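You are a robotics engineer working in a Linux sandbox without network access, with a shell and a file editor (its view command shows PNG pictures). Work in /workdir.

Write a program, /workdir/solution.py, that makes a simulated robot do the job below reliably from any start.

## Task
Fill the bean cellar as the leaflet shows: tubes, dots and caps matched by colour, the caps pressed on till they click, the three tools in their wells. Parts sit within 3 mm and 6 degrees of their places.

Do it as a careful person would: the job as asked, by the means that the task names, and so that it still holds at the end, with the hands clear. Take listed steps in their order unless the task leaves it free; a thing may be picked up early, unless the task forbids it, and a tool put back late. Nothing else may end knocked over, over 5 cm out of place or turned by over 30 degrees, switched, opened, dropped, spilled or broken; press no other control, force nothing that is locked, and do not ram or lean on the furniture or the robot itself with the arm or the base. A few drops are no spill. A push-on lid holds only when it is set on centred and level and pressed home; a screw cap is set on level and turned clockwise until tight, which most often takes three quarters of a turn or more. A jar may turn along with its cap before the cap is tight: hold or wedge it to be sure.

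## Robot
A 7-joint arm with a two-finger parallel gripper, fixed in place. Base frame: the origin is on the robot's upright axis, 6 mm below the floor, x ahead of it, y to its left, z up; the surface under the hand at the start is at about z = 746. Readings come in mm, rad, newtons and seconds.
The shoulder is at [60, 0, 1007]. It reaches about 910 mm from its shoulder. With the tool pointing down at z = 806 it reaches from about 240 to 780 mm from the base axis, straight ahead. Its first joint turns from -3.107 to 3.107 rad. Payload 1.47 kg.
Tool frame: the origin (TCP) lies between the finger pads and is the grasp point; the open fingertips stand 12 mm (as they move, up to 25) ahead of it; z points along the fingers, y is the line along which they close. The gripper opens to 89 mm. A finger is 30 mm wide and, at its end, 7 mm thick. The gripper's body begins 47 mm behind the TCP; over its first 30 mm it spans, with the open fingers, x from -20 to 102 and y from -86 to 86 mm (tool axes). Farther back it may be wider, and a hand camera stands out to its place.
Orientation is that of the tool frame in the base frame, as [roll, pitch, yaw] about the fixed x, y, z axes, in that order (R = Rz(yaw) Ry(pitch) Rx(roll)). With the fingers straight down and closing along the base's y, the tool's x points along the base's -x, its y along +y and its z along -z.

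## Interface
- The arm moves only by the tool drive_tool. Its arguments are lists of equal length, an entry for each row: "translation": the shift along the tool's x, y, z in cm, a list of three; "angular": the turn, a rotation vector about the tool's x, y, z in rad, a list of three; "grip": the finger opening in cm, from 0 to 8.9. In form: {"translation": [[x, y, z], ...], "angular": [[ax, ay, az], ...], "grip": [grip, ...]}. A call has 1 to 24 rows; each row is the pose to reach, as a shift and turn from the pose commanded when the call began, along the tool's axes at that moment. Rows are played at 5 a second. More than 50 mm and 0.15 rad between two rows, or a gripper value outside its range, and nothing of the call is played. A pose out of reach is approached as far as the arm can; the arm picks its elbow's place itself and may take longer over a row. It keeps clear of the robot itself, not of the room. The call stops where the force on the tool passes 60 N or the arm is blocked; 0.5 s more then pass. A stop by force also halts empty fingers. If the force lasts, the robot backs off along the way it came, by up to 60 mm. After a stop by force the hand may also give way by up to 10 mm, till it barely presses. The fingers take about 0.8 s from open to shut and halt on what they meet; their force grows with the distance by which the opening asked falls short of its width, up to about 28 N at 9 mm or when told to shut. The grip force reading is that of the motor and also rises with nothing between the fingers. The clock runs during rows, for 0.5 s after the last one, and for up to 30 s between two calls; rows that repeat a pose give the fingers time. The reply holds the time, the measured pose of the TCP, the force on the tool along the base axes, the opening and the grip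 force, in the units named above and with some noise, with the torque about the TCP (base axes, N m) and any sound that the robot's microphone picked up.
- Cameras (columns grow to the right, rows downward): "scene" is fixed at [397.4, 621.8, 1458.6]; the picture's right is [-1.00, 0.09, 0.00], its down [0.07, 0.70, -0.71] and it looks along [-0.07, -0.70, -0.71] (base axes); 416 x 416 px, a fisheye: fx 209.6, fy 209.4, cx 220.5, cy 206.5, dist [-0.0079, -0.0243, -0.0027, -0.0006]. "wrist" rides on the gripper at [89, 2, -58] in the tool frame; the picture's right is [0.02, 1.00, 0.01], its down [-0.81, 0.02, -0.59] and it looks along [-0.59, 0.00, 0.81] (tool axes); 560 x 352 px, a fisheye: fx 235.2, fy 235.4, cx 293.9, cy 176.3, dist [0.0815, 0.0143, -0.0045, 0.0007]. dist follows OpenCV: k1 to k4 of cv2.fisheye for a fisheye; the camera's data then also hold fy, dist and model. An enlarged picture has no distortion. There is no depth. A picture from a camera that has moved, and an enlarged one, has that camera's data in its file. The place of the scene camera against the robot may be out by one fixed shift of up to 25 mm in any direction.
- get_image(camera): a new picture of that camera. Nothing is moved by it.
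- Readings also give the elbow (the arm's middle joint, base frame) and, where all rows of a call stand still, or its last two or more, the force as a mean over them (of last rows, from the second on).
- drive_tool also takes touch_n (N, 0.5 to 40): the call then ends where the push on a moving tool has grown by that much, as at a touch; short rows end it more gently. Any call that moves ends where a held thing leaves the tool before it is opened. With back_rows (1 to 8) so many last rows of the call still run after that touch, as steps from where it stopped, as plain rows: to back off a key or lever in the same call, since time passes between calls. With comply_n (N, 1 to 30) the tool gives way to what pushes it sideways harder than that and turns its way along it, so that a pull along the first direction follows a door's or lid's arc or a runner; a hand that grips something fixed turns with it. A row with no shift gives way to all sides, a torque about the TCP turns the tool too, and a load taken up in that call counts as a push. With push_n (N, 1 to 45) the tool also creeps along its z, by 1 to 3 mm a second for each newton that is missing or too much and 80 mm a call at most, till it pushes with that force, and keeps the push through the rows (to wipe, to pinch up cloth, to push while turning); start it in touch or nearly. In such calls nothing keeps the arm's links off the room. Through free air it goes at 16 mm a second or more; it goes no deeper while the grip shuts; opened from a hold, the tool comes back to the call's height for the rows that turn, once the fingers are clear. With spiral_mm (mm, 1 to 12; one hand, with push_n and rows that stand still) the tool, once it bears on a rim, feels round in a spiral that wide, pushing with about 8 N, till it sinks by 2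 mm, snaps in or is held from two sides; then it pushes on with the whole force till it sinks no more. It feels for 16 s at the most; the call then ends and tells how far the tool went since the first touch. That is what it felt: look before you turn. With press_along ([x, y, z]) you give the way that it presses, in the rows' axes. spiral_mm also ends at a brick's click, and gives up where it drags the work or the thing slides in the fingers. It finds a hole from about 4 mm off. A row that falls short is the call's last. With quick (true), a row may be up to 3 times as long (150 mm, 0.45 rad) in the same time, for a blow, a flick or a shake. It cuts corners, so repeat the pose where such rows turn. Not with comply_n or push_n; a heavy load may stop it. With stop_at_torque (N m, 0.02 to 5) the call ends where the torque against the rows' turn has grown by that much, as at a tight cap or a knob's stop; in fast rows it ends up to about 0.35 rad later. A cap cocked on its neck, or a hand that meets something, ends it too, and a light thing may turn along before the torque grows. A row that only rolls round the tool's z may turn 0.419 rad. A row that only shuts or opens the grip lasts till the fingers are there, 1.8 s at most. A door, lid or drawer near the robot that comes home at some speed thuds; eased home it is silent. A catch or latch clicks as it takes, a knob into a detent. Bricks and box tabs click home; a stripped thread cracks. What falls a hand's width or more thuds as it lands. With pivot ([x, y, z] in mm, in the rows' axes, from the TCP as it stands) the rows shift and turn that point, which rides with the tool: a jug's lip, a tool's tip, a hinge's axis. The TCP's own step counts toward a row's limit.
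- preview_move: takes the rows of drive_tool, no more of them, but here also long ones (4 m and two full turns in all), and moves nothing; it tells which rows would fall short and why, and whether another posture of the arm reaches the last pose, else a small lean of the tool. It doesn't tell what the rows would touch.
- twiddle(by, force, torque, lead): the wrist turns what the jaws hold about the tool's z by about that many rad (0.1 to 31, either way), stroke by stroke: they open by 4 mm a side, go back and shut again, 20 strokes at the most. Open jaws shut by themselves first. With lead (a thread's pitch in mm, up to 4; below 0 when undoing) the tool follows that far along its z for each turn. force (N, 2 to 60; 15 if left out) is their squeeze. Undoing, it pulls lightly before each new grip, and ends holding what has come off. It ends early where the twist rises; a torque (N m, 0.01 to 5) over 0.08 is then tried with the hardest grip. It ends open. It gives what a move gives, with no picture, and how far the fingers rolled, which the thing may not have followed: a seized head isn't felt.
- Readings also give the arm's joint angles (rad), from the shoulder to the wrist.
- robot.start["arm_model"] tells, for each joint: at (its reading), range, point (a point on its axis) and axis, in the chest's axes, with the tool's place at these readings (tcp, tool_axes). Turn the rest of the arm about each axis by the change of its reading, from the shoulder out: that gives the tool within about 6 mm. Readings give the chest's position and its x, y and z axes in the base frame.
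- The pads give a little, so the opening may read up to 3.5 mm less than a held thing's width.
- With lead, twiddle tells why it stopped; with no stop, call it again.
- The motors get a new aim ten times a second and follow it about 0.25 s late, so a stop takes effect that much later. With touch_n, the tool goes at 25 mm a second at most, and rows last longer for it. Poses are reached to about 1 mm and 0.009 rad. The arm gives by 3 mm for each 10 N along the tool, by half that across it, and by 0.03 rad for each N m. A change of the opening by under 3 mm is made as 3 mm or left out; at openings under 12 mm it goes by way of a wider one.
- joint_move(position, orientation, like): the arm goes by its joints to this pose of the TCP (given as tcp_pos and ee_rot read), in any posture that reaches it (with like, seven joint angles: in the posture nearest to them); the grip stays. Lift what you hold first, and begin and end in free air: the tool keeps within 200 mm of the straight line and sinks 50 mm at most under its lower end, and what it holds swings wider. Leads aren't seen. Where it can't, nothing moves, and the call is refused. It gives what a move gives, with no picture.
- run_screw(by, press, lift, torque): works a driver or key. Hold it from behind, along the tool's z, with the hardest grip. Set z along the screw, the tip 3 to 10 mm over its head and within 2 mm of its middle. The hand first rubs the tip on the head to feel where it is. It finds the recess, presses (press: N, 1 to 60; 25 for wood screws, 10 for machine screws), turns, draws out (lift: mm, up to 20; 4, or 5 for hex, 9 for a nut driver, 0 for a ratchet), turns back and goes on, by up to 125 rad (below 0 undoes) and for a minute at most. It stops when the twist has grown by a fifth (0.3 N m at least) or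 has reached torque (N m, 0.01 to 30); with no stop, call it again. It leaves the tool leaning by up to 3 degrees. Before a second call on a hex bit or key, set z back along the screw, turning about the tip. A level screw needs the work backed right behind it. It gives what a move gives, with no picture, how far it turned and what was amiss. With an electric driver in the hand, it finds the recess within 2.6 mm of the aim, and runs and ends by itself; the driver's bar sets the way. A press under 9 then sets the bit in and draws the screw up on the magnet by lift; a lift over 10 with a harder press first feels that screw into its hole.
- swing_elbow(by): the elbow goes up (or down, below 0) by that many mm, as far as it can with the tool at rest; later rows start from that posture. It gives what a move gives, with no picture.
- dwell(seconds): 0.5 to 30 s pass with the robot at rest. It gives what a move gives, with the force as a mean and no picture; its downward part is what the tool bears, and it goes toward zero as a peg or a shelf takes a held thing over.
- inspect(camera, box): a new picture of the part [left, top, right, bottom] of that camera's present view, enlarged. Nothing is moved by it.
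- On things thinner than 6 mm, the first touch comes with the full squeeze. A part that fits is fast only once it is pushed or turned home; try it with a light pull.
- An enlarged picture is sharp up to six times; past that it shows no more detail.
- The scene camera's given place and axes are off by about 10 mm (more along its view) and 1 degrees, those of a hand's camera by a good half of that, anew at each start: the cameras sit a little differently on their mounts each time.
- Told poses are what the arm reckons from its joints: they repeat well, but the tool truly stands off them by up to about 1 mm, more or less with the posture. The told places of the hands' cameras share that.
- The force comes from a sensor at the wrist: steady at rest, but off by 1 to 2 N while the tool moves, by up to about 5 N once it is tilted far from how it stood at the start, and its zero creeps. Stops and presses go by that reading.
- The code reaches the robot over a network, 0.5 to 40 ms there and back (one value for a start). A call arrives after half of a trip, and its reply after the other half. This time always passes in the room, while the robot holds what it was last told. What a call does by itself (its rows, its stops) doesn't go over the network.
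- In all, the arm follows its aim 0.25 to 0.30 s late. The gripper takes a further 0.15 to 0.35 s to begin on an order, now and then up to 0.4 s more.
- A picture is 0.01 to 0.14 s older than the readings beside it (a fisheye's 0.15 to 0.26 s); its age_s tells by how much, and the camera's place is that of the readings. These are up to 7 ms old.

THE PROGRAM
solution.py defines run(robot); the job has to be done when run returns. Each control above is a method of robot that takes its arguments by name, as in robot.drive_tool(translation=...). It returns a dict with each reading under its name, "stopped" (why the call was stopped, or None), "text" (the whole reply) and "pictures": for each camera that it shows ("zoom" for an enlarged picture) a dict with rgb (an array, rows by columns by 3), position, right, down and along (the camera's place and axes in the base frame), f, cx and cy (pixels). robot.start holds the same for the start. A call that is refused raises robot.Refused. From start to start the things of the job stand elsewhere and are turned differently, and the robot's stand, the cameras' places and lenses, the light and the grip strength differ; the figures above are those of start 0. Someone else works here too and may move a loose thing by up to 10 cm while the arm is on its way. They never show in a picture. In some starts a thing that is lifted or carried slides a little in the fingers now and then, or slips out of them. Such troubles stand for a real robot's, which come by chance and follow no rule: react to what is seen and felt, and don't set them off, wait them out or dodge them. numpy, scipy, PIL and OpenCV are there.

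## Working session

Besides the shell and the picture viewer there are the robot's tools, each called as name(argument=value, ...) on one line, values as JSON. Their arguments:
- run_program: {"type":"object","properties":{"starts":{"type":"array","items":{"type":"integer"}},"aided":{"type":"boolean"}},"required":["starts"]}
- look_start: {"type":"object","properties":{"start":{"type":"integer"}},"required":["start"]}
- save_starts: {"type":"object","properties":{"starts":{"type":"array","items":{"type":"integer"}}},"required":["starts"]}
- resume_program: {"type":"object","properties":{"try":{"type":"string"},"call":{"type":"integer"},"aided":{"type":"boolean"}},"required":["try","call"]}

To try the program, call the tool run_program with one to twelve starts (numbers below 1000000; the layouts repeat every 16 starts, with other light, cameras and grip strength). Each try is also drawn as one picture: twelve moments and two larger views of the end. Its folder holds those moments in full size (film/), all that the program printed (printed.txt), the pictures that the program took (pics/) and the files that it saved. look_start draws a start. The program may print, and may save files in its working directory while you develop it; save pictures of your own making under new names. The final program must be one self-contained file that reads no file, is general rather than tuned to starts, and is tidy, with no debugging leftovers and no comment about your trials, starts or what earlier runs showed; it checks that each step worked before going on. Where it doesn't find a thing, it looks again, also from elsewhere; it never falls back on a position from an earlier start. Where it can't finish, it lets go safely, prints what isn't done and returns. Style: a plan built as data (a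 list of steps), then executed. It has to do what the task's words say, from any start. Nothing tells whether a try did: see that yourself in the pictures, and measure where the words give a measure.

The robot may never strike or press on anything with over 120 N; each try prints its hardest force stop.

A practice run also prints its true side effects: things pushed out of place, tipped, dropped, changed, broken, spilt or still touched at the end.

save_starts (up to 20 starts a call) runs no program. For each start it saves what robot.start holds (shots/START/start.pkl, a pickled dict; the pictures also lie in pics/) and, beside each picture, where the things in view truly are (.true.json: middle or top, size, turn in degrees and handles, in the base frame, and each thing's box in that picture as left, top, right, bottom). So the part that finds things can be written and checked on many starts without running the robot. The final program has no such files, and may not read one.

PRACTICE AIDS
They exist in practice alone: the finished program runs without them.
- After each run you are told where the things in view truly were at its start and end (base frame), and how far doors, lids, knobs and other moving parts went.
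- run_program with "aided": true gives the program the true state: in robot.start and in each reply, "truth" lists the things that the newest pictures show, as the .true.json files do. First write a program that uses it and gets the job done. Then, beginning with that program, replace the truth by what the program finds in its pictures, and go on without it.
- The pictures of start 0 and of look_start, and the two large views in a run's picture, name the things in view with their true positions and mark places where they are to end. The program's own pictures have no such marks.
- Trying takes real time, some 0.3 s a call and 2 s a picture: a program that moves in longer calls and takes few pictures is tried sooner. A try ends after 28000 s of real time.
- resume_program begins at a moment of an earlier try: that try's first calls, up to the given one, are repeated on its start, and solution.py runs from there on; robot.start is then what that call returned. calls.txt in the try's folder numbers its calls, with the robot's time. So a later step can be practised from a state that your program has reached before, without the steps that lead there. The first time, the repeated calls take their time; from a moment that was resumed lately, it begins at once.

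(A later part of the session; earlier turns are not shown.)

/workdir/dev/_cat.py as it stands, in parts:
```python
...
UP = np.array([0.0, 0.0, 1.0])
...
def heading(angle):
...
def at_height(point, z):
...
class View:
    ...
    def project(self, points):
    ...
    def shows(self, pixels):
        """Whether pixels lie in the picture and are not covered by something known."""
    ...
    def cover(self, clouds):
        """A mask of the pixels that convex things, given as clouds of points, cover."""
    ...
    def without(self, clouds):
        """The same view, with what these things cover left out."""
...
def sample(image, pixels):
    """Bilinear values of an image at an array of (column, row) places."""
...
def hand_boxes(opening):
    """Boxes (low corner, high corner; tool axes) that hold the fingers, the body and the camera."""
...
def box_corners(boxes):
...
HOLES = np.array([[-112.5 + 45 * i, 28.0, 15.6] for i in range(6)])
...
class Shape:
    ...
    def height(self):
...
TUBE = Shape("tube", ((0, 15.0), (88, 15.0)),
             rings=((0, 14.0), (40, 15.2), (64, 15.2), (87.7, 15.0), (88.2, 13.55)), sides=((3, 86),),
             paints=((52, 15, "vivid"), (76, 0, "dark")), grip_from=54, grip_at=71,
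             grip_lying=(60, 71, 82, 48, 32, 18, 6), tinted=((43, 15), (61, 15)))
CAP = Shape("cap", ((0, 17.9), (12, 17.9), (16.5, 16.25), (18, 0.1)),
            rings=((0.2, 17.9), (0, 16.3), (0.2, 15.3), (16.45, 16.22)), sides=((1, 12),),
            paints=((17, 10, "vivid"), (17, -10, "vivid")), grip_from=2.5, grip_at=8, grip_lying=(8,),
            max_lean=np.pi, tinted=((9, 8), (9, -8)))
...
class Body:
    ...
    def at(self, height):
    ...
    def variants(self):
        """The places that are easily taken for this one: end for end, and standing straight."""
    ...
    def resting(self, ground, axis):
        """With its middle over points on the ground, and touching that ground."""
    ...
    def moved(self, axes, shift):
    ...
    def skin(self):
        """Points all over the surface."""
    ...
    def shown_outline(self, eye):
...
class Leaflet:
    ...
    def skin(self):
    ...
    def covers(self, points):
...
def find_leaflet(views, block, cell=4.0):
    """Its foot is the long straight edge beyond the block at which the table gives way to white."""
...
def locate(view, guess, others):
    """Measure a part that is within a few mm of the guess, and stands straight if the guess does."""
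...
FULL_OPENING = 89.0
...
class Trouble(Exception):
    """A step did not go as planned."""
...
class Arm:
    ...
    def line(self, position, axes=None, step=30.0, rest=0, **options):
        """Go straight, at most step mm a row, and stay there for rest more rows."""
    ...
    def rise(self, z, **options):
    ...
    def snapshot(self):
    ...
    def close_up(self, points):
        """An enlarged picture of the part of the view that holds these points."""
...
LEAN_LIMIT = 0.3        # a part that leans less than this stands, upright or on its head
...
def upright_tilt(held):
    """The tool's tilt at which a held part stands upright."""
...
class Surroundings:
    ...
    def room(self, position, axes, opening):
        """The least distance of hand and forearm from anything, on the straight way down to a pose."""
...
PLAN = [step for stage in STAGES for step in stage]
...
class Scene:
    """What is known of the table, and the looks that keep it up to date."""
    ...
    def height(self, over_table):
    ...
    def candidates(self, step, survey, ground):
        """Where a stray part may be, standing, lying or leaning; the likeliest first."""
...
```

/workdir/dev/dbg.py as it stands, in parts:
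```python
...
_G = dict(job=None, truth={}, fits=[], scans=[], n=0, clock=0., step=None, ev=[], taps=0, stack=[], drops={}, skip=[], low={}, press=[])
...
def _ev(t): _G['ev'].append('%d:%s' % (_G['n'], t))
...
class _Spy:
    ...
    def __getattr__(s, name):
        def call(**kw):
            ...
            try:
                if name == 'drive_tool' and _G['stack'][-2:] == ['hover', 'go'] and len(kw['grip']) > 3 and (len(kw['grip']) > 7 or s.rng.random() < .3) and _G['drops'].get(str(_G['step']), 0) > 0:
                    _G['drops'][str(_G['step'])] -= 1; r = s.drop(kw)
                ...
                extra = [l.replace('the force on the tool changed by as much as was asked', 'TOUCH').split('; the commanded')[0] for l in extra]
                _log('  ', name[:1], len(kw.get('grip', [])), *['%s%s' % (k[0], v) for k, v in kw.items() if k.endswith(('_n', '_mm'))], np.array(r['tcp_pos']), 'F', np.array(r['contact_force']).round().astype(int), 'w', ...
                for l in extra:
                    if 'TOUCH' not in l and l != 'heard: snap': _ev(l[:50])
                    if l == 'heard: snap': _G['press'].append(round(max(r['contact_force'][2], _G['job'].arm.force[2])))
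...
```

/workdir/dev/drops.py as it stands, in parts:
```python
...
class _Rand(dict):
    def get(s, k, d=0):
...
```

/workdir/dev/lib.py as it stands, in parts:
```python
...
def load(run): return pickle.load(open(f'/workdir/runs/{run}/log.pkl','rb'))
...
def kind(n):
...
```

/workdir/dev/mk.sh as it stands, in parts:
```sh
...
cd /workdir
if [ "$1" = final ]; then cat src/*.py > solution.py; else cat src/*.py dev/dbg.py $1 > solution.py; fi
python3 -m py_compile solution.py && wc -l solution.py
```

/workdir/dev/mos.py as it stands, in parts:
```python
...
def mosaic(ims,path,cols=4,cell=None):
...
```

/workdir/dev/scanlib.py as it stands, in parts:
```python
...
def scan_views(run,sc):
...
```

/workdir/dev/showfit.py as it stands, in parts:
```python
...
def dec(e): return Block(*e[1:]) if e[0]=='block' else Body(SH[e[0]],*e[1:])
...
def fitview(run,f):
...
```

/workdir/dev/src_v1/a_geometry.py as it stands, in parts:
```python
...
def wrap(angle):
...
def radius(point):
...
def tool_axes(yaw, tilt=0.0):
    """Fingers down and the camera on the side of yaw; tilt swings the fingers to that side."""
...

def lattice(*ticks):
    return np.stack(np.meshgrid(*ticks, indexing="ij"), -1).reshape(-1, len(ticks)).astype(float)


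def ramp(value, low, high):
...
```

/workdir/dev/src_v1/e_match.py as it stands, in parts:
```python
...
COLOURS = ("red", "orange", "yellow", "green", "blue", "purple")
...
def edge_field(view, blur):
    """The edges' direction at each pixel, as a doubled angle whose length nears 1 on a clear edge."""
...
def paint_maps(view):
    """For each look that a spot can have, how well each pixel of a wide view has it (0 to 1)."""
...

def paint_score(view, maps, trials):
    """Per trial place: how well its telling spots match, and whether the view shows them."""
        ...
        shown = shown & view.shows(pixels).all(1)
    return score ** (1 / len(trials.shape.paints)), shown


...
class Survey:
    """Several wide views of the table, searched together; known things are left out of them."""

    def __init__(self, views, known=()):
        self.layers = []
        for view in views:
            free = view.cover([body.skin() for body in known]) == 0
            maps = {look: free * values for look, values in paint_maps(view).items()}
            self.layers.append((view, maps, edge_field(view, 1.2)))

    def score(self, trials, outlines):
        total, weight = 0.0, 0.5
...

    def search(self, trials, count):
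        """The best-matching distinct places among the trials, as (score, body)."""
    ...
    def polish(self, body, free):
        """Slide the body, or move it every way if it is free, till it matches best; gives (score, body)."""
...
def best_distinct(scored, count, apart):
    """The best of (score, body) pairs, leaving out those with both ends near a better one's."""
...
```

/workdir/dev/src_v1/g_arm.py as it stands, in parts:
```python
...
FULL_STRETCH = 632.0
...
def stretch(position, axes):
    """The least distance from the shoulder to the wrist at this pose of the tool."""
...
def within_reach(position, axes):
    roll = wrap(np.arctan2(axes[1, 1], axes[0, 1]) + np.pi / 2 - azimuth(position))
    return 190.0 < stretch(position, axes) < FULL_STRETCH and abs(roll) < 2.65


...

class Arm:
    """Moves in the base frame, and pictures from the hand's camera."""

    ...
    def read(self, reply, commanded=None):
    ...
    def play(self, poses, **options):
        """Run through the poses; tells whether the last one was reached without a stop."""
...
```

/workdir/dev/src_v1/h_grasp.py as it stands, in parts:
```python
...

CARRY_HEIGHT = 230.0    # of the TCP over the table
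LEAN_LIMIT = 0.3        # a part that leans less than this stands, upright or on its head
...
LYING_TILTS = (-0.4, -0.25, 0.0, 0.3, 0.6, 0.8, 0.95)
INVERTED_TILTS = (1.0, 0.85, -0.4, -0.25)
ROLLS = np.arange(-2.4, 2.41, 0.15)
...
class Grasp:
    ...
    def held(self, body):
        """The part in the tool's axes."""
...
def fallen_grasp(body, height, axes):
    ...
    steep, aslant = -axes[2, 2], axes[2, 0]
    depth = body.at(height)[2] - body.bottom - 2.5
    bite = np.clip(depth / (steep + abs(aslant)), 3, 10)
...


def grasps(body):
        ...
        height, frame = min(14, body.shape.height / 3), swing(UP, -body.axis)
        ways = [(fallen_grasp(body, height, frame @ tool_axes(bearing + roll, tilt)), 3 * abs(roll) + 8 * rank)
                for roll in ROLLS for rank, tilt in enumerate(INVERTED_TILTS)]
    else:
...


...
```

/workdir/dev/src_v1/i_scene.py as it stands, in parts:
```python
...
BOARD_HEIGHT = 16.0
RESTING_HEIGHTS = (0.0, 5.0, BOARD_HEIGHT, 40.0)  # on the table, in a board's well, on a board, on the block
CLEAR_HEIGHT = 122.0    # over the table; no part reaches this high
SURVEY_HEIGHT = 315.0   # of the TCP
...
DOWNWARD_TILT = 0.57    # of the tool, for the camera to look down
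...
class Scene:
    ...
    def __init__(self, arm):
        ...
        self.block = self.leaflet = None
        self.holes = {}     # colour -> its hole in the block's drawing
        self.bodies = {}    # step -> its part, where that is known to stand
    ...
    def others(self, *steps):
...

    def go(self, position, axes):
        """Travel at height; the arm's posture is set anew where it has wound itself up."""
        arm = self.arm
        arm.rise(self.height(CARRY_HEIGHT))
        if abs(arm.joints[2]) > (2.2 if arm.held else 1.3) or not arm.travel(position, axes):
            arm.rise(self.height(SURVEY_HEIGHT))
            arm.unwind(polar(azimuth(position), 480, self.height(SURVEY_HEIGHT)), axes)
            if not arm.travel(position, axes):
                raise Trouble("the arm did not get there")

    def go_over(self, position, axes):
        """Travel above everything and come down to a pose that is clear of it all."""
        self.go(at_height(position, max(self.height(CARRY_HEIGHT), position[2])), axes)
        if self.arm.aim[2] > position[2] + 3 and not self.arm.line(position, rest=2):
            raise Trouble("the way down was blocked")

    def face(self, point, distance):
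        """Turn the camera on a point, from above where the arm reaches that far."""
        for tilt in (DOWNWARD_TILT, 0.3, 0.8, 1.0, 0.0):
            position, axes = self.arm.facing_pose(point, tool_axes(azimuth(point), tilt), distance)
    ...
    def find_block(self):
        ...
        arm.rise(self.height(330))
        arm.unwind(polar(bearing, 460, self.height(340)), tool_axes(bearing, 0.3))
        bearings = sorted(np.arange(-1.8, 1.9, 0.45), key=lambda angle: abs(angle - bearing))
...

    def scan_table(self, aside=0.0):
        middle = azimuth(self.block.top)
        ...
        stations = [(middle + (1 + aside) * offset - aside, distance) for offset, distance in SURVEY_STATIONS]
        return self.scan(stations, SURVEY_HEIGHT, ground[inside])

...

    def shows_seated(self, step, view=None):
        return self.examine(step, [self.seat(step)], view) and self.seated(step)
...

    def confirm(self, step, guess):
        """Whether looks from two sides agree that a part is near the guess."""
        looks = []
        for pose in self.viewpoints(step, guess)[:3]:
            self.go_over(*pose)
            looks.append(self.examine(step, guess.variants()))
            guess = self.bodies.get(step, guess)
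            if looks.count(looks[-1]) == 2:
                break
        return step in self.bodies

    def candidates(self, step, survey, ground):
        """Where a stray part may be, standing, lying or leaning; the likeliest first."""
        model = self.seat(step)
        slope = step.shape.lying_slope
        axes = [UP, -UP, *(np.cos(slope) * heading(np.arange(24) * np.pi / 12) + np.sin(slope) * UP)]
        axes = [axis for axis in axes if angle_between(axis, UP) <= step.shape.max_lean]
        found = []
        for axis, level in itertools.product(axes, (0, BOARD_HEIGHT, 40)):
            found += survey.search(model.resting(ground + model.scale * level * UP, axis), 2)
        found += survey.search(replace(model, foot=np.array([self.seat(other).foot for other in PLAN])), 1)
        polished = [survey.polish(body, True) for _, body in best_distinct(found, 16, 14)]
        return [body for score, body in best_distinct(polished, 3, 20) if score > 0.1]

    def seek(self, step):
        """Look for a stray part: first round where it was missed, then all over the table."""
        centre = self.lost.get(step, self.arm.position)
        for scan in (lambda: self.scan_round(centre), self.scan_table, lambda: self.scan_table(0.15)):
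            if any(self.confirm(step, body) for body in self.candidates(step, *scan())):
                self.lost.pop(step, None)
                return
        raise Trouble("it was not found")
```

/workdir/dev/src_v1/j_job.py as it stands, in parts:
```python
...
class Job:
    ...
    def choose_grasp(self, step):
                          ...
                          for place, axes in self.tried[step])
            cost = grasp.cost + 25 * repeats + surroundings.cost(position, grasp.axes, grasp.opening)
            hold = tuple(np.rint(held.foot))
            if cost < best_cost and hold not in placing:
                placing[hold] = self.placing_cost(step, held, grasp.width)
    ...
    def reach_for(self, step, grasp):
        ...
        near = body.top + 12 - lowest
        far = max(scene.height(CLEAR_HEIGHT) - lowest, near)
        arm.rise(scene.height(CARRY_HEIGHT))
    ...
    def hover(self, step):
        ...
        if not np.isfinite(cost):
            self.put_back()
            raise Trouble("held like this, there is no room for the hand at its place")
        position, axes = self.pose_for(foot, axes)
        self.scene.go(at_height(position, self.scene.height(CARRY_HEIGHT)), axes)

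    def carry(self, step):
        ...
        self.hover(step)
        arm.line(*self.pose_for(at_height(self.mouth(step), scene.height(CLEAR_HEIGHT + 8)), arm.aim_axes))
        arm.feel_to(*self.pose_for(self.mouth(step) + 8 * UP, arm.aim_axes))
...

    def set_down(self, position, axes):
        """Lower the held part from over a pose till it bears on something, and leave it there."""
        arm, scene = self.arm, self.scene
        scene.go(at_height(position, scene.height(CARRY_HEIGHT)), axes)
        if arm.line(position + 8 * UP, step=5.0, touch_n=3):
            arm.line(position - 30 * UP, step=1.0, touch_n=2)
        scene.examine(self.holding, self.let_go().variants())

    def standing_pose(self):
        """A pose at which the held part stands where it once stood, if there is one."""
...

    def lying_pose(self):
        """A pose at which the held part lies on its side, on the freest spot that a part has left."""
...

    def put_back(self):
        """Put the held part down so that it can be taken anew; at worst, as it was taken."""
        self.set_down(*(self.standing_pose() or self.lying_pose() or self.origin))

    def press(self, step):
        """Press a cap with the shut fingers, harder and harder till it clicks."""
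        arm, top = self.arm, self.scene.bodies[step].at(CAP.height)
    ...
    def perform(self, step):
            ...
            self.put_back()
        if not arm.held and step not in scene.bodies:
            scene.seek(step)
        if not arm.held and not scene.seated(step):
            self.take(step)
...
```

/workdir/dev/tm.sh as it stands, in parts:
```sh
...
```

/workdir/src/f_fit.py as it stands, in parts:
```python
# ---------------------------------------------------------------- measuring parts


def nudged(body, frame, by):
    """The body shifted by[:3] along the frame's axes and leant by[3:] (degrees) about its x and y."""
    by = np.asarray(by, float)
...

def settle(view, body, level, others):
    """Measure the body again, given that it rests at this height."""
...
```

resume_program(try="015_start37", call=150)

```text
start 37: the program ran to its end; ended at 264 s after 7 calls; force stops 0; side effects: cellar tube blue is still touched; cellar tube green was dropped, not set down; picture: runs/021_start37/film.png
truly, at the start (base frame, mm): bean cellar block middle [552.0, 301.0, 763.0], turned 37.0 degrees; red bean tube middle [345.0, 492.0, 793.0], turned 124.0 degrees; orange bean tube middle [308.0, 550.0, 793.0], turned -5.0 degrees; yellow bean tube middle [407.0, 532.0, 793.0], turned 123.0 degrees; green bean tube middle [559.0, 468.0, 788.0], turned 56.0 degrees; blue bean tube middle [381.0, 435.0, 793.0], turned 119.0 degrees; purple bean tube middle [371.0, 589.0, 793.0], turned -64.0 degrees; bean funnel middle [811.0, 146.0, 778.0], turned -176.0 degrees; bean mister middle [233.0, 483.0, 786.0], turned 19.0 degrees; grinder brush middle [289.0, 395.0, 791.0], turned -44.0 degrees; red tube cap middle [657.0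, 55.0, 768.0], turned 119.0 degrees; orange tube cap middle [668.0, 146.0, 768.0], turned -115.0 degrees; yellow tube cap middle [622.0, 97.0, 768.0], turned 167.0 degrees; green tube cap middle [708.0, -33.0, 768.0], turned -45.0 degrees; blue tube cap middle [758.0, 16.0, 768.0], turned 156.0 degrees; purple tube cap middle [720.0, 106.0, 768.0], turned 104.0 degrees
truly, at the end (base frame, mm): bean cellar block middle [552.0, 301.0, 763.0], turned 37.0 degrees; red bean tube middle [440.0, 254.0, 800.0], turned 85.0 degrees; orange bean tube middle [478.0, 282.0, 800.0], turned -33.0 degrees; yellow bean tube middle [516.0, 311.0, 800.0], turned 87.0 degrees; green bean tube middle [522.0, 516.0, 757.0], turned 32.0 degrees; blue bean tube middle [381.0, 433.0, 933.0], turned 119.0 degrees; purple bean tube middle [371.0, 589.0, 793.0], turned -64.0 degrees; bean funnel middle [811.0, 146.0, 778.0], turned -176.0 degrees; bean mister middle [233.0, 483.0, 786.0], turned 19.0 degrees; grinder brush middle [289.0, 395.0, 791.0], turned -44.0 degrees; red tube cap middle [657.0, 55.0, 768.0], turned 119.0 degrees; orange tube cap middle [668.0, 146.0, 768.0], turned -115.0 degrees; yellow tube cap middle [622.0, 97.0, 768.0], turned 167.0 degrees; green tube cap middle [708.0, -33.0, 768.0], turned -45.0 degrees; blue tube cap middle [758.0, 16.0, 768.0], turned 156.0 degrees; purple tube cap middle [720.0, 106.0, 768.0], turned 104.0 degrees
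[380.4, 434.5, 968.9] [ 1.04  1.06 -0.56  0.46 -2.66 -1.67  3.  ] 264.1 None
0 it found no way there; nothing moved
0.6 it found no way there; nothing moved
0.6 it found no way there; nothing moved
1.1 it found no way there; nothing moved
1.1 it found no way there; nothing moved
0 it found no way there; nothing moved
```

```bash
cd /workdir && cat src/a_* > solution.py && cat >> solution.py <<'E'
def run(robot):
    def show(r): print(r["tcp_pos"], np.round(r["joint angles"], 2), r["ee_rot"], r["stopped"]); return r
    def dr(t, a): return show(robot.drive_tool(translation=[[0, 0, -t * k / 4] for k in (1, 2, 3, 4)], angular=[[0, a * k / 4, 0] for k in (1, 2, 3, 4)], grip=[1.92] * 4))
    r = dr(8, 0)
    az = float(azimuth(r["tcp_pos"])); p = polar(az, 480, 1057)
    def jm(p, tilt, like):
        try: return show(robot.joint_move(position=p.tolist(), orientation=[np.pi, -tilt, az], like=[float(x) for x in like]))
        except Exception as e: print(tilt, e)
    like = [az, 0, 0, 1.8, 0, 1.3, 0]
    for k in range(4):
        r = jm(p, 0, like) or jm(p, 0.6, like)
        if r: jm(p, 0, like); jm(polar(az, 580, 1080), 1.1, like); jm(polar(az, 580, 1080), 1.1, like); jm(p, 0, like); break
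        dr(4, .4)
E
```

```text
(no output)
```

resume_program(try="015_start37", call=150)

```text
start 37: the program ran to its end; ended at 281 s after 15 calls; force stops 0; side effects: cellar tube blue is still touched; cellar tube green was dropped, not set down; picture: runs/022_start37/film.png
truly, at the start (base frame, mm): bean cellar block middle [552.0, 301.0, 763.0], turned 37.0 degrees; red bean tube middle [345.0, 492.0, 793.0], turned 124.0 degrees; orange bean tube middle [308.0, 550.0, 793.0], turned -5.0 degrees; yellow bean tube middle [407.0, 532.0, 793.0], turned 123.0 degrees; green bean tube middle [559.0, 468.0, 788.0], turned 56.0 degrees; blue bean tube middle [381.0, 435.0, 793.0], turned 119.0 degrees; purple bean tube middle [371.0, 589.0, 793.0], turned -64.0 degrees; bean funnel middle [811.0, 146.0, 778.0], turned -176.0 degrees; bean mister middle [233.0, 483.0, 786.0], turned 19.0 degrees; grinder brush middle [289.0, 395.0, 791.0], turned -44.0 degrees; red tube cap middle [657.0, 55.0, 768.0], turned 119.0 degrees; orange tube cap middle [668.0, 146.0, 768.0], turned -115.0 degrees; yellow tube cap middle [622.0, 97.0, 768.0], turned 167.0 degrees; green tube cap middle [708.0, -33.0, 768.0], turned -45.0 degrees; blue tube cap middle [758.0, 16.0, 768.0], turned 156.0 degrees; purple tube cap middle [720.0, 106.0, 768.0], turned 104.0 degrees
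truly, at the end (base frame, mm): bean cellar block middle [552.0, 301.0, 763.0], turned 37.0 degrees; red bean tube middle [440.0, 254.0, 800.0], turned 85.0 degrees; orange bean tube middle [478.0, 282.0, 800.0], turned -33.0 degrees; yellow bean tube middle [516.0, 311.0, 800.0], turned 87.0 degrees; green bean tube middle [522.0, 516.0, 757.0], turned 32.0 degrees; blue bean tube middle [346.0, 385.0, 1021.0], turned 119.0 degrees; purple bean tube middle [371.0, 589.0, 793.0], turned -64.0 degrees; bean funnel middle [811.0, 146.0, 778.0], turned -176.0 degrees; bean mister middle [233.0, 483.0, 786.0], turned 19.0 degrees; grinder brush middle [289.0, 395.0, 791.0], turned -44.0 degrees; red tube cap middle [657.0, 55.0, 768.0], turned 119.0 degrees; orange tube cap middle [668.0, 146.0, 768.0], turned -115.0 degrees; yellow tube cap middle [622.0, 97.0, 768.0], turned 167.0 degrees; green tube cap middle [708.0, -33.0, 768.0], turned -45.0 degrees; blue tube cap middle [758.0, 16.0, 768.0], turned 156.0 degrees; purple tube cap middle [720.0, 106.0, 768.0], turned 104.0 degrees
[381.6, 435.4, 929.1] [ 1.17  1.   -0.75  0.78 -2.52 -1.52  2.88] [-3.136, -0.002, 0.932] None
0 it found no way there; nothing moved
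0.6 it found no way there; nothing moved
[381.8, 435.3, 969.4] [ 1.52  0.54 -0.91  1.5  -2.54 -0.95  2.7 ] [3.142, -0.4, 0.934] None
0 it found no way there; nothing moved
0.6 it found no way there; nothing moved
[372.2, 423.5, 1005.6] [ 2.28  0.06 -1.44  1.99 -2.8  -0.36  2.8 ] [-3.138, -0.803, 0.93] None
0 it found no way there; nothing moved
0.6 it found no way there; nothing moved
[355.8, 399.5, 1034.6] [ 2.66  0.52 -2.03  2.72 -0.68 -0.82  0.85] [-3.138, -1.201, 0.93] None
[344.7, 386.2, 1056.6] [ 1.2   0.   -0.27  1.78  0.    1.36 -0.  ] [3.14, 0.003, 0.937] None
[344.9, 386.1, 1056.6] [ 1.2   0.   -0.27  1.78  0.    1.36  0.  ] [3.14, 0.002, 0.935] None
[405.0, 466.4, 1079.7] [ 1.01 -0.1  -0.07  2.43  0.02 -0.28 -0.02] [-3.14, -1.096, 0.934] None
[404.8, 466.6, 1080.2] [ 1.01 -0.1  -0.07  2.42  0.02 -0.28 -0.03] [-3.14, -1.096, 0.936] None
[344.8, 385.4, 1057.2] [ 0.89 -0.    0.04  1.78  0.    1.36  0.  ] [-3.141, -0.002, 0.936] None
```

```bash
cd /workdir && python3 - <<'E'
import sys; sys.path.insert(0,'dev')
from sub import *
# ---- geometry
sub('src/a_geometry.py',('''def lattice(''','''def yaw_of(axes):
    return np.arctan2(axes[1, 1], axes[0, 1]) + np.pi / 2


def lattice('''))
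# ---- arm
sub('src/g_arm.py',
 ("roll = wrap(np.arctan2(axes[1, 1], axes[0, 1]) + np.pi / 2 - azimuth(position))","roll = wrap(yaw_of(axes) - azimuth(position))"),
 ('''class Arm:
''','''def route(first, last, step):
    """Poses that lead round the shoulder, rolling the way that the wrist's range allows and drawing in if need be."""
    def coordinates(position, axes):
        roll, pitch, yaw = Rotation.from_matrix(axes).as_euler("xyz")
        return np.array([azimuth(position), radius(position), position[2],
                         roll % (2 * np.pi), pitch, wrap(yaw - azimuth(position))])

    start = coordinates(*first)
    change = coordinates(*last) - start
    rolling = np.hypot(abs(change[0] + change[5]) + abs(change[3]), change[4])
    for inward in (0, 40, 80, 130, 180):
        round_way, out_way = change[0] * max(start[1], radius(last[0])), abs(change[1]) + np.pi * inward
        count = int(np.ceil(max(np.linalg.norm([round_way, out_way, change[2]]) / step, rolling / 0.13, 1)))
        shares = np.cumsum([0.3, 0.7] + [1.0] * (count - 1) + [0.7, 0.3]) / (count + 1)
        way = start + shares[:, None] * change
        way[:, 1] -= inward * np.sin(np.pi * shares)
        poses = [(polar(*c[:3]), Rotation.from_euler("xyz", [c[3], c[4], c[5] + c[0]]).as_matrix()) for c in way]
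        stretches = [stretch(*pose) for pose in poses]
        if max(stretches) < max(FULL_STRETCH, stretches[0] + 1, stretches[-1] + 1):
            break
    return poses


class Arm:
'''))
subdef('src/g_arm.py','travel','''
    def travel(self, position, axes):
        """Go to a pose through free air, gently if a part is held."""
        poses = route((self.aim, self.aim_axes), (position, axes), 24.0 if self.held else 42.0)
        return self.play(poses + poses[-1:] * 2)

    def wrist_overturned(self):
        return abs(self.joints[4]) > 1.57 and self.joints[5] < 0

    def wound_up(self):
        return abs(self.joints[2]) > 2.2 if self.held else abs(self.joints[2]) > 1.3 or self.wrist_overturned()
''')
subdef('src/g_arm.py','unwind','''
    def unwind(self, position, yaw):
        """Go to a high place by the joints, with the elbow up and the wrist rolled the short way."""
        if self.wrist_overturned():  # it only turns back with the fingers raised
            self.travel(polar(azimuth(self.aim), 500, position[2]), tool_axes(azimuth(self.aim), 1.3))
        like = [azimuth(position), 0.0, 0.0, 1.8, 0.0, 1.3, -wrap(yaw - azimuth(position))]
        self.read(self.robot.joint_move(position=position.tolist(), orientation=[np.pi, 0.0, float(wrap(yaw))],
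                                        like=[float(angle) for angle in like]))
''')
# ---- grasps
sub('src/h_grasp.py',
 ("CARRY_HEIGHT = 230.0    # of the TCP over the table","TRAVEL_HEIGHT = 230.0   # of the TCP over the table"),
 ("INVERTED_TILTS = (1.0, 0.85, -0.4, -0.25)","INVERTED_TILTS = {0.8: 0, 0.95: 5, 0.65: 10, -0.4: 25, 0.0: 70}  # with their costs"),
 ("depth = body.at(height)[2] - body.bottom - 2.5","depth = min(body.at(height)[2] - body.bottom - 2.5, body.shape.height / 2)"),
 ("3 * abs(roll) + 8 * rank)\n                for roll in ROLLS for rank, tilt in enumerate(INVERTED_TILTS)]","3 * abs(roll) + cost)\n                for roll in ROLLS for tilt, cost in INVERTED_TILTS.items()]"))
# ---- match
sub('src/e_match.py',
 ('''def paint_score(''','''def novelty(view, earlier):
    """How much each pixel differs from all near it in an earlier view from the same place (0 to 1)."""
    now, then = (np.sqrt(cv2.GaussianBlur(v.rgb.astype(np.float32), (0, 0), 0.8)) for v in (view, earlier))
    near = np.ones((3, 3), np.uint8)
    return ramp(np.maximum(now - cv2.dilate(then, near), cv2.erode(then, near) - now).max(2), 0.3, 1.0)


def paint_score('''),
 ('''    """Several wide views of the table, searched together; known things are left out of them."""

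    def __init__(self, views, known=()):
        self.layers = []
        for view in views:
            free = view.cover([body.skin() for body in known]) == 0
            maps = {look: free * values for look, values in paint_maps(view).items()}
            self.layers.append((view, maps, edge_field(view, 1.2)))
''','''    """Wide views of the table, searched together.

    Known things are left out of them.  Given earlier views from the same places, only what has changed counts.
    """

    def __init__(self, views, known, earlier=()):
        self.layers = []
        for view, before in itertools.zip_longest(views, earlier):
            free = view.cover([body.skin() for body in known]) == 0
            maps = {**paint_maps(view), **({"new": novelty(view, before)} if before else {})}
            self.layers.append((view, {look: free * values for look, values in maps.items()}, edge_field(view, 1.2)))
'''),
 ('''    return score ** (1 / len(trials.shape.paints)), shown
''','''    score = score ** (1 / len(trials.shape.paints))
    if "new" in maps:
        spine = trials.at(np.linspace(0.2, 0.8, 4)[:, None, None] * trials.shape.height)
        score = (0.4 + 0.6 * score) * sample(maps["new"], view.project(spine)).mean(0)
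    return score, shown
'''))
E
sed -i 's/CARRY_HEIGHT/TRAVEL_HEIGHT/g' src/*.py
cat > dev/t17.py <<'E'
# change-gated search on recorded table scans
from scanlib import *
ims=[]
for run in sys.argv[1:]:
    S=pickle.load(open(f'/workdir/runs/{run}/scans.pkl','rb')); V0=scan_views(run,S[0]); done=set()
    for sc in S[1:]:
        if len(sc['pics'])!=10 or np.linalg.norm(sc['pics'][0]['hand'][0]-S[0]['pics'][0]['hand'][0])>10: continue
        step=[s for s in PLAN if str(s)==sc['step']][0]
        t=[t for n,t in sc['truth'].items() if kind(n) is step.shape and n.startswith(step.colour or '')][0]
        if (step,tuple(t['centre'])) in done or t['centre'][2]<700: continue
        done.add((step,tuple(t['centre'])))
        V=scan_views(run,sc); s=Scene(None); s.block=dec(sc['block']); s.hues=sc['hue']; s.holes=dict(zip(COLOURS,HOLES))
        ground = lattice(np.arange(-900, 1000, 5), np.arange(-900, 900, 5), [s.height(0)])
        ground = ground[(np.abs(radius(ground.T) - 560) < 320) & (np.abs(wrap(azimuth(ground.T) - azimuth(s.block.top))) < 1.3)]
        t0=time.time(); sv=Survey(V,[dec(k) for k in sc['known']],V0)
        if hasattr(sv,'worth'): ground=sv.worth(ground)
        C=s.candidates(step,sv,ground)
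        print(run,sc['n'],step,t['centre'],t['tilt'],'posediff %.1f'%max(np.linalg.norm(a.eye-b.eye) for a,b in zip(V,V0)),len(ground),[('%.2f'%sv.polish(b,True)[0],int(np.linalg.norm(b.middle-t['centre'])),int(np.degrees(b.lean))) for b in C],'%.0fs'%(time.time()-t0),flush=True)
        k=np.argmin([np.linalg.norm(v.eye-t['centre']) for v in V]); uv=V[k].project(np.array(t['centre'])).astype(int)
        for im in (V[k].rgb,np.dstack([sv.layers[k][1]['new']*255]*3).astype(np.uint8)):
            im=im.copy(); cv2.circle(im,tuple(map(int,uv)),40,(0,255,255),1); ims.append(im)
mosaic(ims,'/tmp/m.png',4,400)
E
cd dev && time python3 t17.py 015_start39 015_start17 015_start41
```

```text
015_start39 102 red tube [377.0, 466.0, 766.0] 105 posediff 2.3 37267 [('0.17', 2, 108), ('0.13', 13, 75), ('0.11', 5, 77)] 113s
015_start39 221 orange tube [429.0, 378.0, 794.0] 90 posediff 1.4 37267 [('0.22', 3, 88), ('0.12', 282, 86), ('0.11', 282, 85)] 107s
015_start39 668 purple cap [394.0, 323.0, 759.0] 90 posediff 1.9 37267 [('0.34', 4, 91), ('0.28', 13, 100), ('0.14', 11, 88)] 97s
015_start17 846 mister [746.0, 200.0, 784.0] 30 posediff 1.8 37267 [('0.14', 457, 73), ('0.11', 604, 16), ('0.11', 460, 83)] 58s
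real	6m15.592s
user	6m20.029s
sys	0m10.844s
```

View /tmp/m.png

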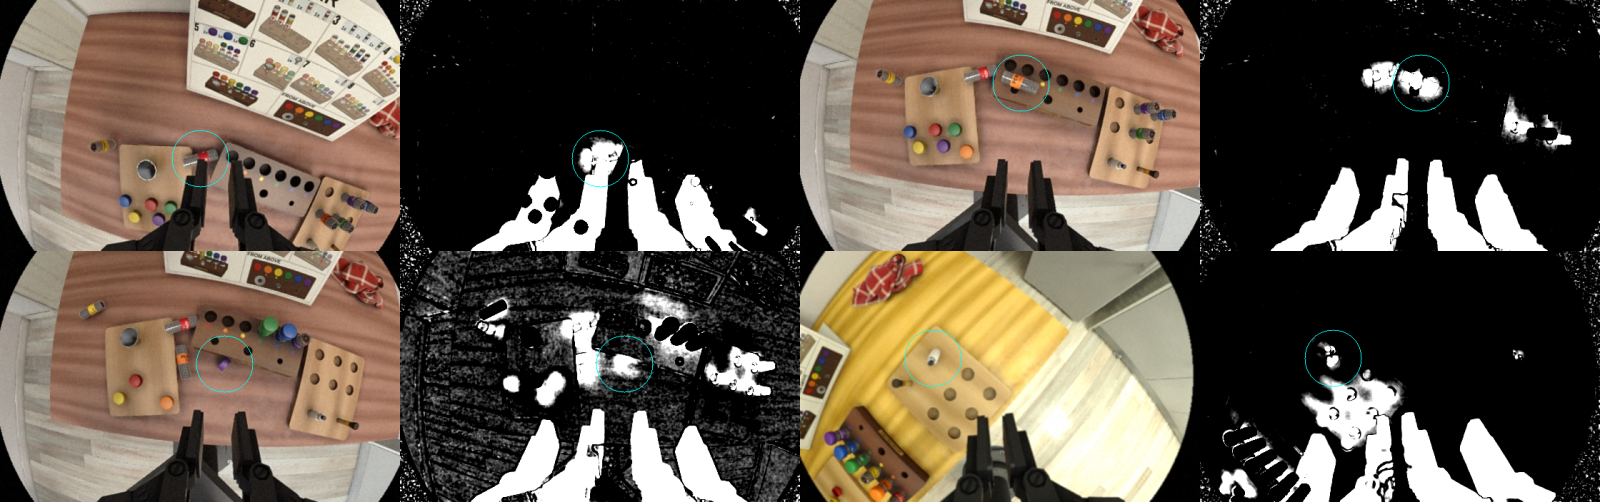

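```bash
cd /workdir; dev/tm.sh 015_start39 60 85 110 | head -8;  dev/tm.sh 015_start39 180 200 110 | head -8; grep -n "def route\|def novelty\|def unwind\|TRAVEL_HEIGHT =" src/*; cat > dev/t18.py <<'E'
# match rates for stray parts near the truth, and for false candidates
from showfit import *
from multiprocessing import Pool
def job(a):
    run,f,ok=a
    v=fitview(run,f); p,ax,w=v.picture['hand']; v=v.without(box_corners(hand_boxes(w)[[0,1,2,4,5,6]])@ax.T+p)
    b,m=locate(v,dec(f['guess']),[dec(o) for o in f['others']])
    return b.shape.name,ok,m,f['share'],run,f['n']
J=[]
for r in sorted(glob.glob('/workdir/runs/01[45]*/fits.pkl')):
    run=r.split('/')[3]
    for f in pickle.load(open(r,'rb')):
        if f['where']=='confirm' and f['guess'][0]!='cap':
            g=dec(f['guess']); T=[t for n,t in f['truth'].items() if kind(n) is g.shape and (g.shape is not TUBE or n.split()[0]==f['step'].split()[0])]
            d=np.linalg.norm(g.middle-T[0]['centre']) if T else 99
            ok='true' if d<6 and abs(np.degrees(g.lean)-T[0]['tilt'])<10 else 'absent' if d>50 else None
            if ok and not any(j[0]==run and j[1]['n']==f['n'] for j in J): J.append((run,f,ok))
with Pool(2) as p: R=p.map(job,J)
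for k in sorted({r[:2] for r in R}):
    r=sorted([x for x in R if x[:2]==k],key=lambda x:x[2]); print(k,len(r),'new',np.percentile([x[2] for x in r],[0,10,50,90,100]),'old',np.percentile([x[3] for x in r],[0,10,50,90,100]))
    if k[1]=='true': print('   ',[(x[4],x[5],'%.2f'%x[2]) for x in r[:6] if x[2]<.45])
E
cd dev; time python3 t18.py
```

```text
[61] confirm tube 0.14 mid [375.1 463.9 765.2] /92 T[377 466 766]/105
[61] confirm tube 0.21 mid [381.6 448.8 763.8] /89 T[377 466 766]/105
[65] confirm tube 0.18 mid [371.7 465.8 771.6] /94 T[377 466 766]/105
[65] confirm tube 0.19 mid [376. 448.4 766.1] /81 T[377 466 766]/105
[69] confirm tube 0.32 mid [373.1 455.9 777.7] /98 T[377 466 766]/105
[69] confirm tube 0.21 mid [379.9 462.5 777.8] /95 T[377 466 766]/105
[73] confirm tube 0.31 mid [377.1 447.8 772. ] /93 T[377 466 766]/105
[73] confirm tube 0.19 mid [382.1 462.2 770.8] /84 T[377 466 766]/105
[183] confirm tube 0.21 mid [439.6 400.4 779.1] /62 T[429 378 794]/90
[183] confirm tube 0.27 mid [452.7 392.9 785.2] /116 T[429 378 794]/90
[185] d 15 [441. 384.1 970.9] F [0 0 0] w 16.0 out of reach, approached as far as the arm can: row 3 (row 3: j
[186] d 3 [440.3 382.8 979.9] F [0 0 0] w 16.0 out of reach, approached as far as the arm can: row 1 (row 1: j
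[190] confirm tube 0.20 mid [431.9 397.2 787.1] /65 T[429 378 794]/90
[190] confirm tube 0.16 mid [444.1 390.5 786.5] /123 T[429 378 794]/90
[195] confirm tube 0.21 mid [655.7 357.2 792.1] /115 T[429 378 794]/90
[195] confirm tube 0.18 mid [660. 348.4 784.2] /66 T[429 378 794]/90
src/e_match.py:64:def novelty(view, earlier):
src/g_arm.py:34:def route(first, last, step):
src/g_arm.py:144:    def unwind(self, position, yaw):
src/h_grasp.py:3:TRAVEL_HEIGHT = 230.0   # of the TCP over the table
('brush', 'true') 15 new [0.49 0.5  0.61 0.78 0.81] old [0.5  0.56 0.64 0.79 0.82]
    []
('funnel', 'absent') 28 new [0.05 0.07 0.15 0.22 0.47] old [0.09 0.15 0.36 0.69 0.76]
('funnel', 'true') 6 new [0.66 0.68 0.75 0.77 0.78] old [0.65 0.66 0.75 0.77 0.78]
    []
('mister', 'absent') 12 new [0.06 0.09 0.11 0.26 0.26] old [0.08 0.09 0.13 0.25 0.26]
('mister', 'true') 8 new [0.68 0.69 0.83 0.86 0.86] old [0.68 0.69 0.84 0.86 0.88]
    []
('tube', 'absent') 31 new [0.   0.   0.25 0.32 0.4 ] old [0.   0.   0.3  0.35 0.42]
('tube', 'true') 33 new [0.14 0.72 0.81 0.88 0.94] old [0.14 0.71 0.81 0.88 0.94]
    [('015_start39', 61, '0.14'), ('015_start39', 65, '0.17')]
real	0m53.882s
user	1m39.154s
sys	0m5.153s
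```

```bash
cd /workdir && python3 - <<'E'
import sys; sys.path.insert(0,'dev')
from sub import *
subdef('src/e_match.py','novelty','''
def novelty(view, earlier):
    """How much each pixel differs from all near it in an earlier view from the same place (0 to 1)."""
    now, then = (np.sqrt(cv2.GaussianBlur(v.rgb.astype(np.float32), (0, 0), 0.8) + 8) for v in (view, earlier))
    then *= np.median(now / then, (0, 1))
    near = np.ones((3, 3), np.uint8)
    return ramp(np.maximum(now - cv2.dilate(then, near), cv2.erode(then, near) - now).max(2), 0.3, 1.0)
''')
sub('src/e_match.py',('''    def score(self, trials, outlines):''','''    def stirred(self, ground):
        """Those points on the ground over which more than one view shows a change."""
        votes = 0.0
        for view, maps, _ in self.layers:
            pixels = view.project(ground + np.array([12, 30, 55])[:, None, None] * UP)
            votes = votes + view.shows(pixels) * sample(maps["new"], pixels)
        return ground[votes.max(0) >= min(1.5, votes.max())]

    def score(self, trials, outlines):'''))
sub('src/f_fit.py',
 ('''measuring parts

''','''measuring parts

FAIR_MATCH = 0.42  # of an outline; chance edges stay under it

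'''),
 ('''def settle(view''','''def weigh(views, guess, others):
    """How much the views speak for a part near the guess, and the best (match, view, body) among them."""
    evidence, best = 0.0, (FAIR_MATCH, None, guess)
    for view in views:
        body, match = locate(view, best[2], others)
        evidence += max(match - FAIR_MATCH, -0.15) * len(body.shown_outline(view.eye))
        best = max(best, (match, view, body), key=lambda fit: fit[0])
    return evidence, best


def settle(view'''))
S='src/i_scene.py'
sub(S,
 ('''        self.holes = {} ''','''        self.first_views = []
        self.holes = {} '''),
 ("arm.unwind(polar(bearing, 460, self.height(340)), tool_axes(bearing, 0.3))","arm.unwind(polar(bearing, 460, self.height(340)), bearing)"))
subdef(S,'go','''
    def go(self, position, axes):
        """Travel at height; the arm's posture is set anew where it has wound itself up."""
        arm = self.arm
        arm.rise(min(position[2], self.height(TRAVEL_HEIGHT)))
        if arm.wound_up() or not arm.travel(position, axes):
            arm.rise(self.height(TRAVEL_HEIGHT + 50))
            arm.unwind(polar(azimuth(position), 480, self.height(SURVEY_HEIGHT)), yaw_of(axes))
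            if not arm.travel(position, axes):
                raise Trouble("the arm did not get there")

    def carry_over(self, position, axes):
        """Bring the held part to over a pose, no higher than it takes to clear everything."""
        arm, surroundings = self.arm, self.surroundings()
        low = self.height(CLEAR_HEIGHT) + np.linalg.norm(arm.held.skin(), axis=1).max()
        way = route((at_height(arm.aim, low), arm.aim_axes), (at_height(position, low), axes), 40.0)
        free = all(surroundings.room(*pose, arm.width) > 9 for pose in way)
        self.go(at_height(position, low if free else self.height(TRAVEL_HEIGHT)), axes)
''')
subdef(S,'scan','''
    def scan(self, stations, height, ground, earlier=()):
        """A survey from (bearing, distance) stations, and those points on the ground that are worth searching."""
        self.arm.rise(self.height(TRAVEL_HEIGHT))
        self.arm.opening = FULL_OPENING
        views = []
        for bearing, distance in stations:
            self.go(polar(bearing, np.clip(distance, 340, 620), self.height(height)), tool_axes(bearing, DOWNWARD_TILT))
            views.append(self.arm.snapshot())
        self.first_views = self.first_views or views
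        self.leaflet = self.leaflet or find_leaflet(views, self.block)
        survey = Survey(views, self.others(), earlier)
        if earlier:
            return survey, survey.stirred(ground)
        return survey, ground[~self.leaflet.covers(ground)] if self.leaflet else ground
''')
sub(S,("def scan_table(self, aside=0.0):","def scan_table(self, aside=0.0, earlier=()):"),
 ("return self.scan(stations, SURVEY_HEIGHT, ground[inside])","return self.scan(stations, SURVEY_HEIGHT, ground[inside], earlier)"))
subdef(S,'examine','''
    def examine(self, step, guesses, views=()):
        """Measure a part close up, near one of the guesses; tells whether it is there."""
        views = views or [self.arm.close_up(guesses[0].skin())]
        hiders = self.hiders(step) + [self.block]
        evidence, (match, view, body) = max((weigh(views, guess, hiders) for guess in guesses), key=lambda w: w[0])
        if evidence <= 0:
            self.bodies.pop(step, None)
            self.lost.setdefault(step, guesses[0].middle)
            return False
        self.bodies[step] = body
        levels = [self.seat(step).foot[2]] if self.seated(step) else self.height(body.scale * np.array(RESTING_HEIGHTS))
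        fits = [settle(view, body, level, hiders) for level in levels if abs(level - body.bottom) < 9]
        self.bodies[step], _ = max(fits + [(body, match - 0.1)], key=lambda fit: fit[1])
        return True
''')
subdef(S,'shows_seated','''
    def shows_seated(self, step, *views):
        return self.examine(step, [self.seat(step)], views) and self.seated(step)
''')
subdef(S,'confirm','''
    def confirm(self, step, guess):
        """Whether looks from three sides agree that a part is near the guess, one way round or the other."""
        guesses, views = guess.variants(), []
        for pose in self.viewpoints(step, guess)[:3]:
            self.go_over(*pose)
            views.append(self.arm.close_up(np.vstack([body.skin() for body in guesses])))
        return self.examine(step, guesses, views)
''')
subdef(S,'candidates','''
    def candidates(self, step, survey, ground):
        """Where a stray part may be, standing, lying or leaning; the likeliest first."""
        model = self.seat(step)
        leans = ((0.0, 1), (0.45, 6), (0.95, 12), (np.pi / 2 - step.shape.lying_slope, 24), (np.pi, 1))
        axes = [np.sin(lean) * way + np.cos(lean) * UP for lean, count in leans if lean <= step.shape.max_lean
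                for way in heading(np.arange(count) * 2 * np.pi / count)]
        found = []
        for axis, level in itertools.product(axes, (0, BOARD_HEIGHT, 40)):
            found += survey.search(model.resting(ground + model.scale * level * UP, axis), 2)
        found += survey.search(replace(model, foot=np.array([self.seat(other).foot for other in PLAN])), 1)
        polished = [survey.polish(body, True) for _, body in best_distinct(found, 20, 14)]
        return [body for score, body in best_distinct(polished, 3, 20) if score > 0.07]
''')
subdef(S,'seek','''
    def seek(self, step):
        """Look for a part where it was left, round where it was missed, and all over the table."""
        if step in self.bodies and self.confirm(step, self.bodies[step]):
            return
        nearby = functools.partial(self.scan_round, self.lost.get(step, self.arm.position))
        changes = functools.partial(self.scan_table, earlier=self.first_views)
        scans = [nearby, changes] if step in self.lost else [changes, nearby]
        for scan in scans + [functools.partial(self.scan_table, aside=0.15)]:
            if any(self.confirm(step, body) for body in self.candidates(step, *scan())):
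                self.lost.pop(step, None)
                return
        raise Trouble("it was not found")
''')
J='src/j_job.py'
sub(J,
 ('''            cost = grasp.cost + 25 * repeats + surroundings.cost(position, grasp.axes, grasp.opening)
''','''            cost = grasp.cost + 25 * repeats
            cost += max(surroundings.cost(position, grasp.axes, gap) for gap in (grasp.opening, grasp.width - 8))
'''),
 ('''        position, axes = self.pose_for(foot, axes)
        self.scene.go(at_height(position, self.scene.height(TRAVEL_HEIGHT)), axes)
''','''        self.scene.carry_over(*self.pose_for(foot, axes))
'''),
 ("scene.height(CLEAR_HEIGHT + 8)","scene.height(CLEAR_HEIGHT)"),
 ('''        if not arm.held and step not in scene.bodies:
            scene.seek(step)
''','''        if not arm.held and (step not in scene.bodies or self.attempts[step] > 1):
            scene.seek(step)
            scene.refind_block()
'''))
subdef(J,'set_down','''
    def set_down(self, position, axes):
        """Lower the held part from over a pose till it bears on something, and leave it there."""
        arm, scene = self.arm, self.scene
        scene.carry_over(position, axes)
        if arm.line(position + 8 * UP, step=5.0, touch_n=3):
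            arm.line(position - 30 * UP, step=1.0, touch_n=2)
        scene.bodies[self.holding] = self.let_go()
''')
subdef(J,'standing_pose','''
    def rests(self, step):
        """The ways to leave a part for a while, the best first: its lean and the spots that it may rest on."""
        scene = self.scene
        board = scene.height(BOARD_HEIGHT)
        own = [scene.homes[step]] if step in scene.homes else []
        if step.shape is CAP:  # on its side it topples, unless it is cradled in the mouth of its tube
            lying = np.pi / 2 - 0.1, [scene.bodies[step.tube].at(TUBE.height - 5)] if scene.seated(step.tube) else []
        else:
            on_boards = [at_height(home, board) for home in scene.homes.values() if home[2] > scene.height(2.5)]
            lying = np.pi / 2 - step.shape.lying_slope / 2, on_boards
        return (0.0, own), lying, (np.pi, [at_height(home, board) for home in own])
''')
subdef(J,'lying_pose','''
    def resting_pose(self, lean, spots):
        """The best pose at which the held part rests so on one of the spots and can be taken anew, or None."""
        held, opening = self.arm.held, self.arm.width + 10
        surroundings = self.scene.surroundings(self.holding.tube)
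        tilt = upright_tilt(held) - np.sign(upright_tilt(held)) * lean
        best, best_cost = None, np.inf if abs(tilt) < 1.4 else -np.inf
        for spot, yaw in itertools.product(spots, np.arange(24) * np.pi / 12):
            axes = tool_axes(yaw, tilt)
            body = held.moved(axes, 0.0)
            position = spot - at_height(body.at(0.375 * body.shape.height), body.bottom)
            near = surroundings.points[surroundings.points[:, 2] > spot[2] - 5]
            gap = cdist((body.skin() + position)[:, :2], near[:, :2]).min(initial=45)
            cost = surroundings.cost(position, axes, opening) + abs(wrap(yaw - azimuth(spot))) - gap / 2
            if body.slant > LEAN_LIMIT:
                from_head = tool_axes(np.arctan2(-body.axis[1], -body.axis[0]), 0.8)
                cost += min(surroundings.cost(position, from_head, opening), 60)
            if gap > 2 and cost < best_cost:
                best, best_cost = (position, axes), cost
        return best
''')
subdef(J,'put_back','''
    def put_back(self):
        """Put the held part down so that it can be taken anew; at worst, as it was taken."""
        poses = itertools.starmap(self.resting_pose, self.rests(self.holding))
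        self.set_down(*next(filter(None, poses), self.origin))
''')
sub('dev/dbg.py',("'w', r['grip_width'], *extra,","'w', r['grip_width'], 'J', np.array(r['joint angles'])[[1, 2, 4, 5, 6]], *extra,"),
 ("""                for l in extra:
""","""                if name == 'joint_move': _ev('jm')
                if abs(r['joint angles'][4]) > 1.57 and r['joint angles'][5] < 0 and not _G.get('flip'): _ev('FLIP')
                _G['flip'] = abs(r['joint angles'][4]) > 1.57 and r['joint angles'][5] < 0
                for l in extra:
"""),
 ("_G['stack'][-2:] == ['hover', 'go']","_G['stack'][-2:] == ['hover', 'go'] and abs(kw['translation'][-1][0]) + abs(kw['translation'][-1][1]) + abs(kw['translation'][-1][2]) > 3"))
E
awk 'length>120{print FILENAME": "FNR}' src/*; dev/mk.sh dev/drops.py; sed -i 's/worth/stirred/g' dev/t17.py; cd dev; time python3 t17.py 015_start39 015_start17
```

```text
1956 solution.py
015_start39 102 red tube [377.0, 466.0, 766.0] 105 posediff 2.3 5677 [('0.16', 2, 108), ('0.15', 7, 55), ('0.13', 13, 75)] 40s
015_start39 221 orange tube [429.0, 378.0, 794.0] 90 posediff 1.4 6628 [('0.21', 2, 88), ('0.12', 383, 24), ('0.12', 282, 86)] 46s
015_start39 668 purple cap [394.0, 323.0, 759.0] 90 posediff 1.9 7646 [('0.34', 4, 91), ('0.32', 4, 45), ('0.30', 14, 101)] 45s
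015_start17 846 mister [746.0, 200.0, 784.0] 30 posediff 1.8 13502 [('0.29', 3, 33), ('0.20', 795, 34), ('0.16', 22, 25)] 44s
real	2m56.092s
user	2m56.035s
sys	0m0.164s
```

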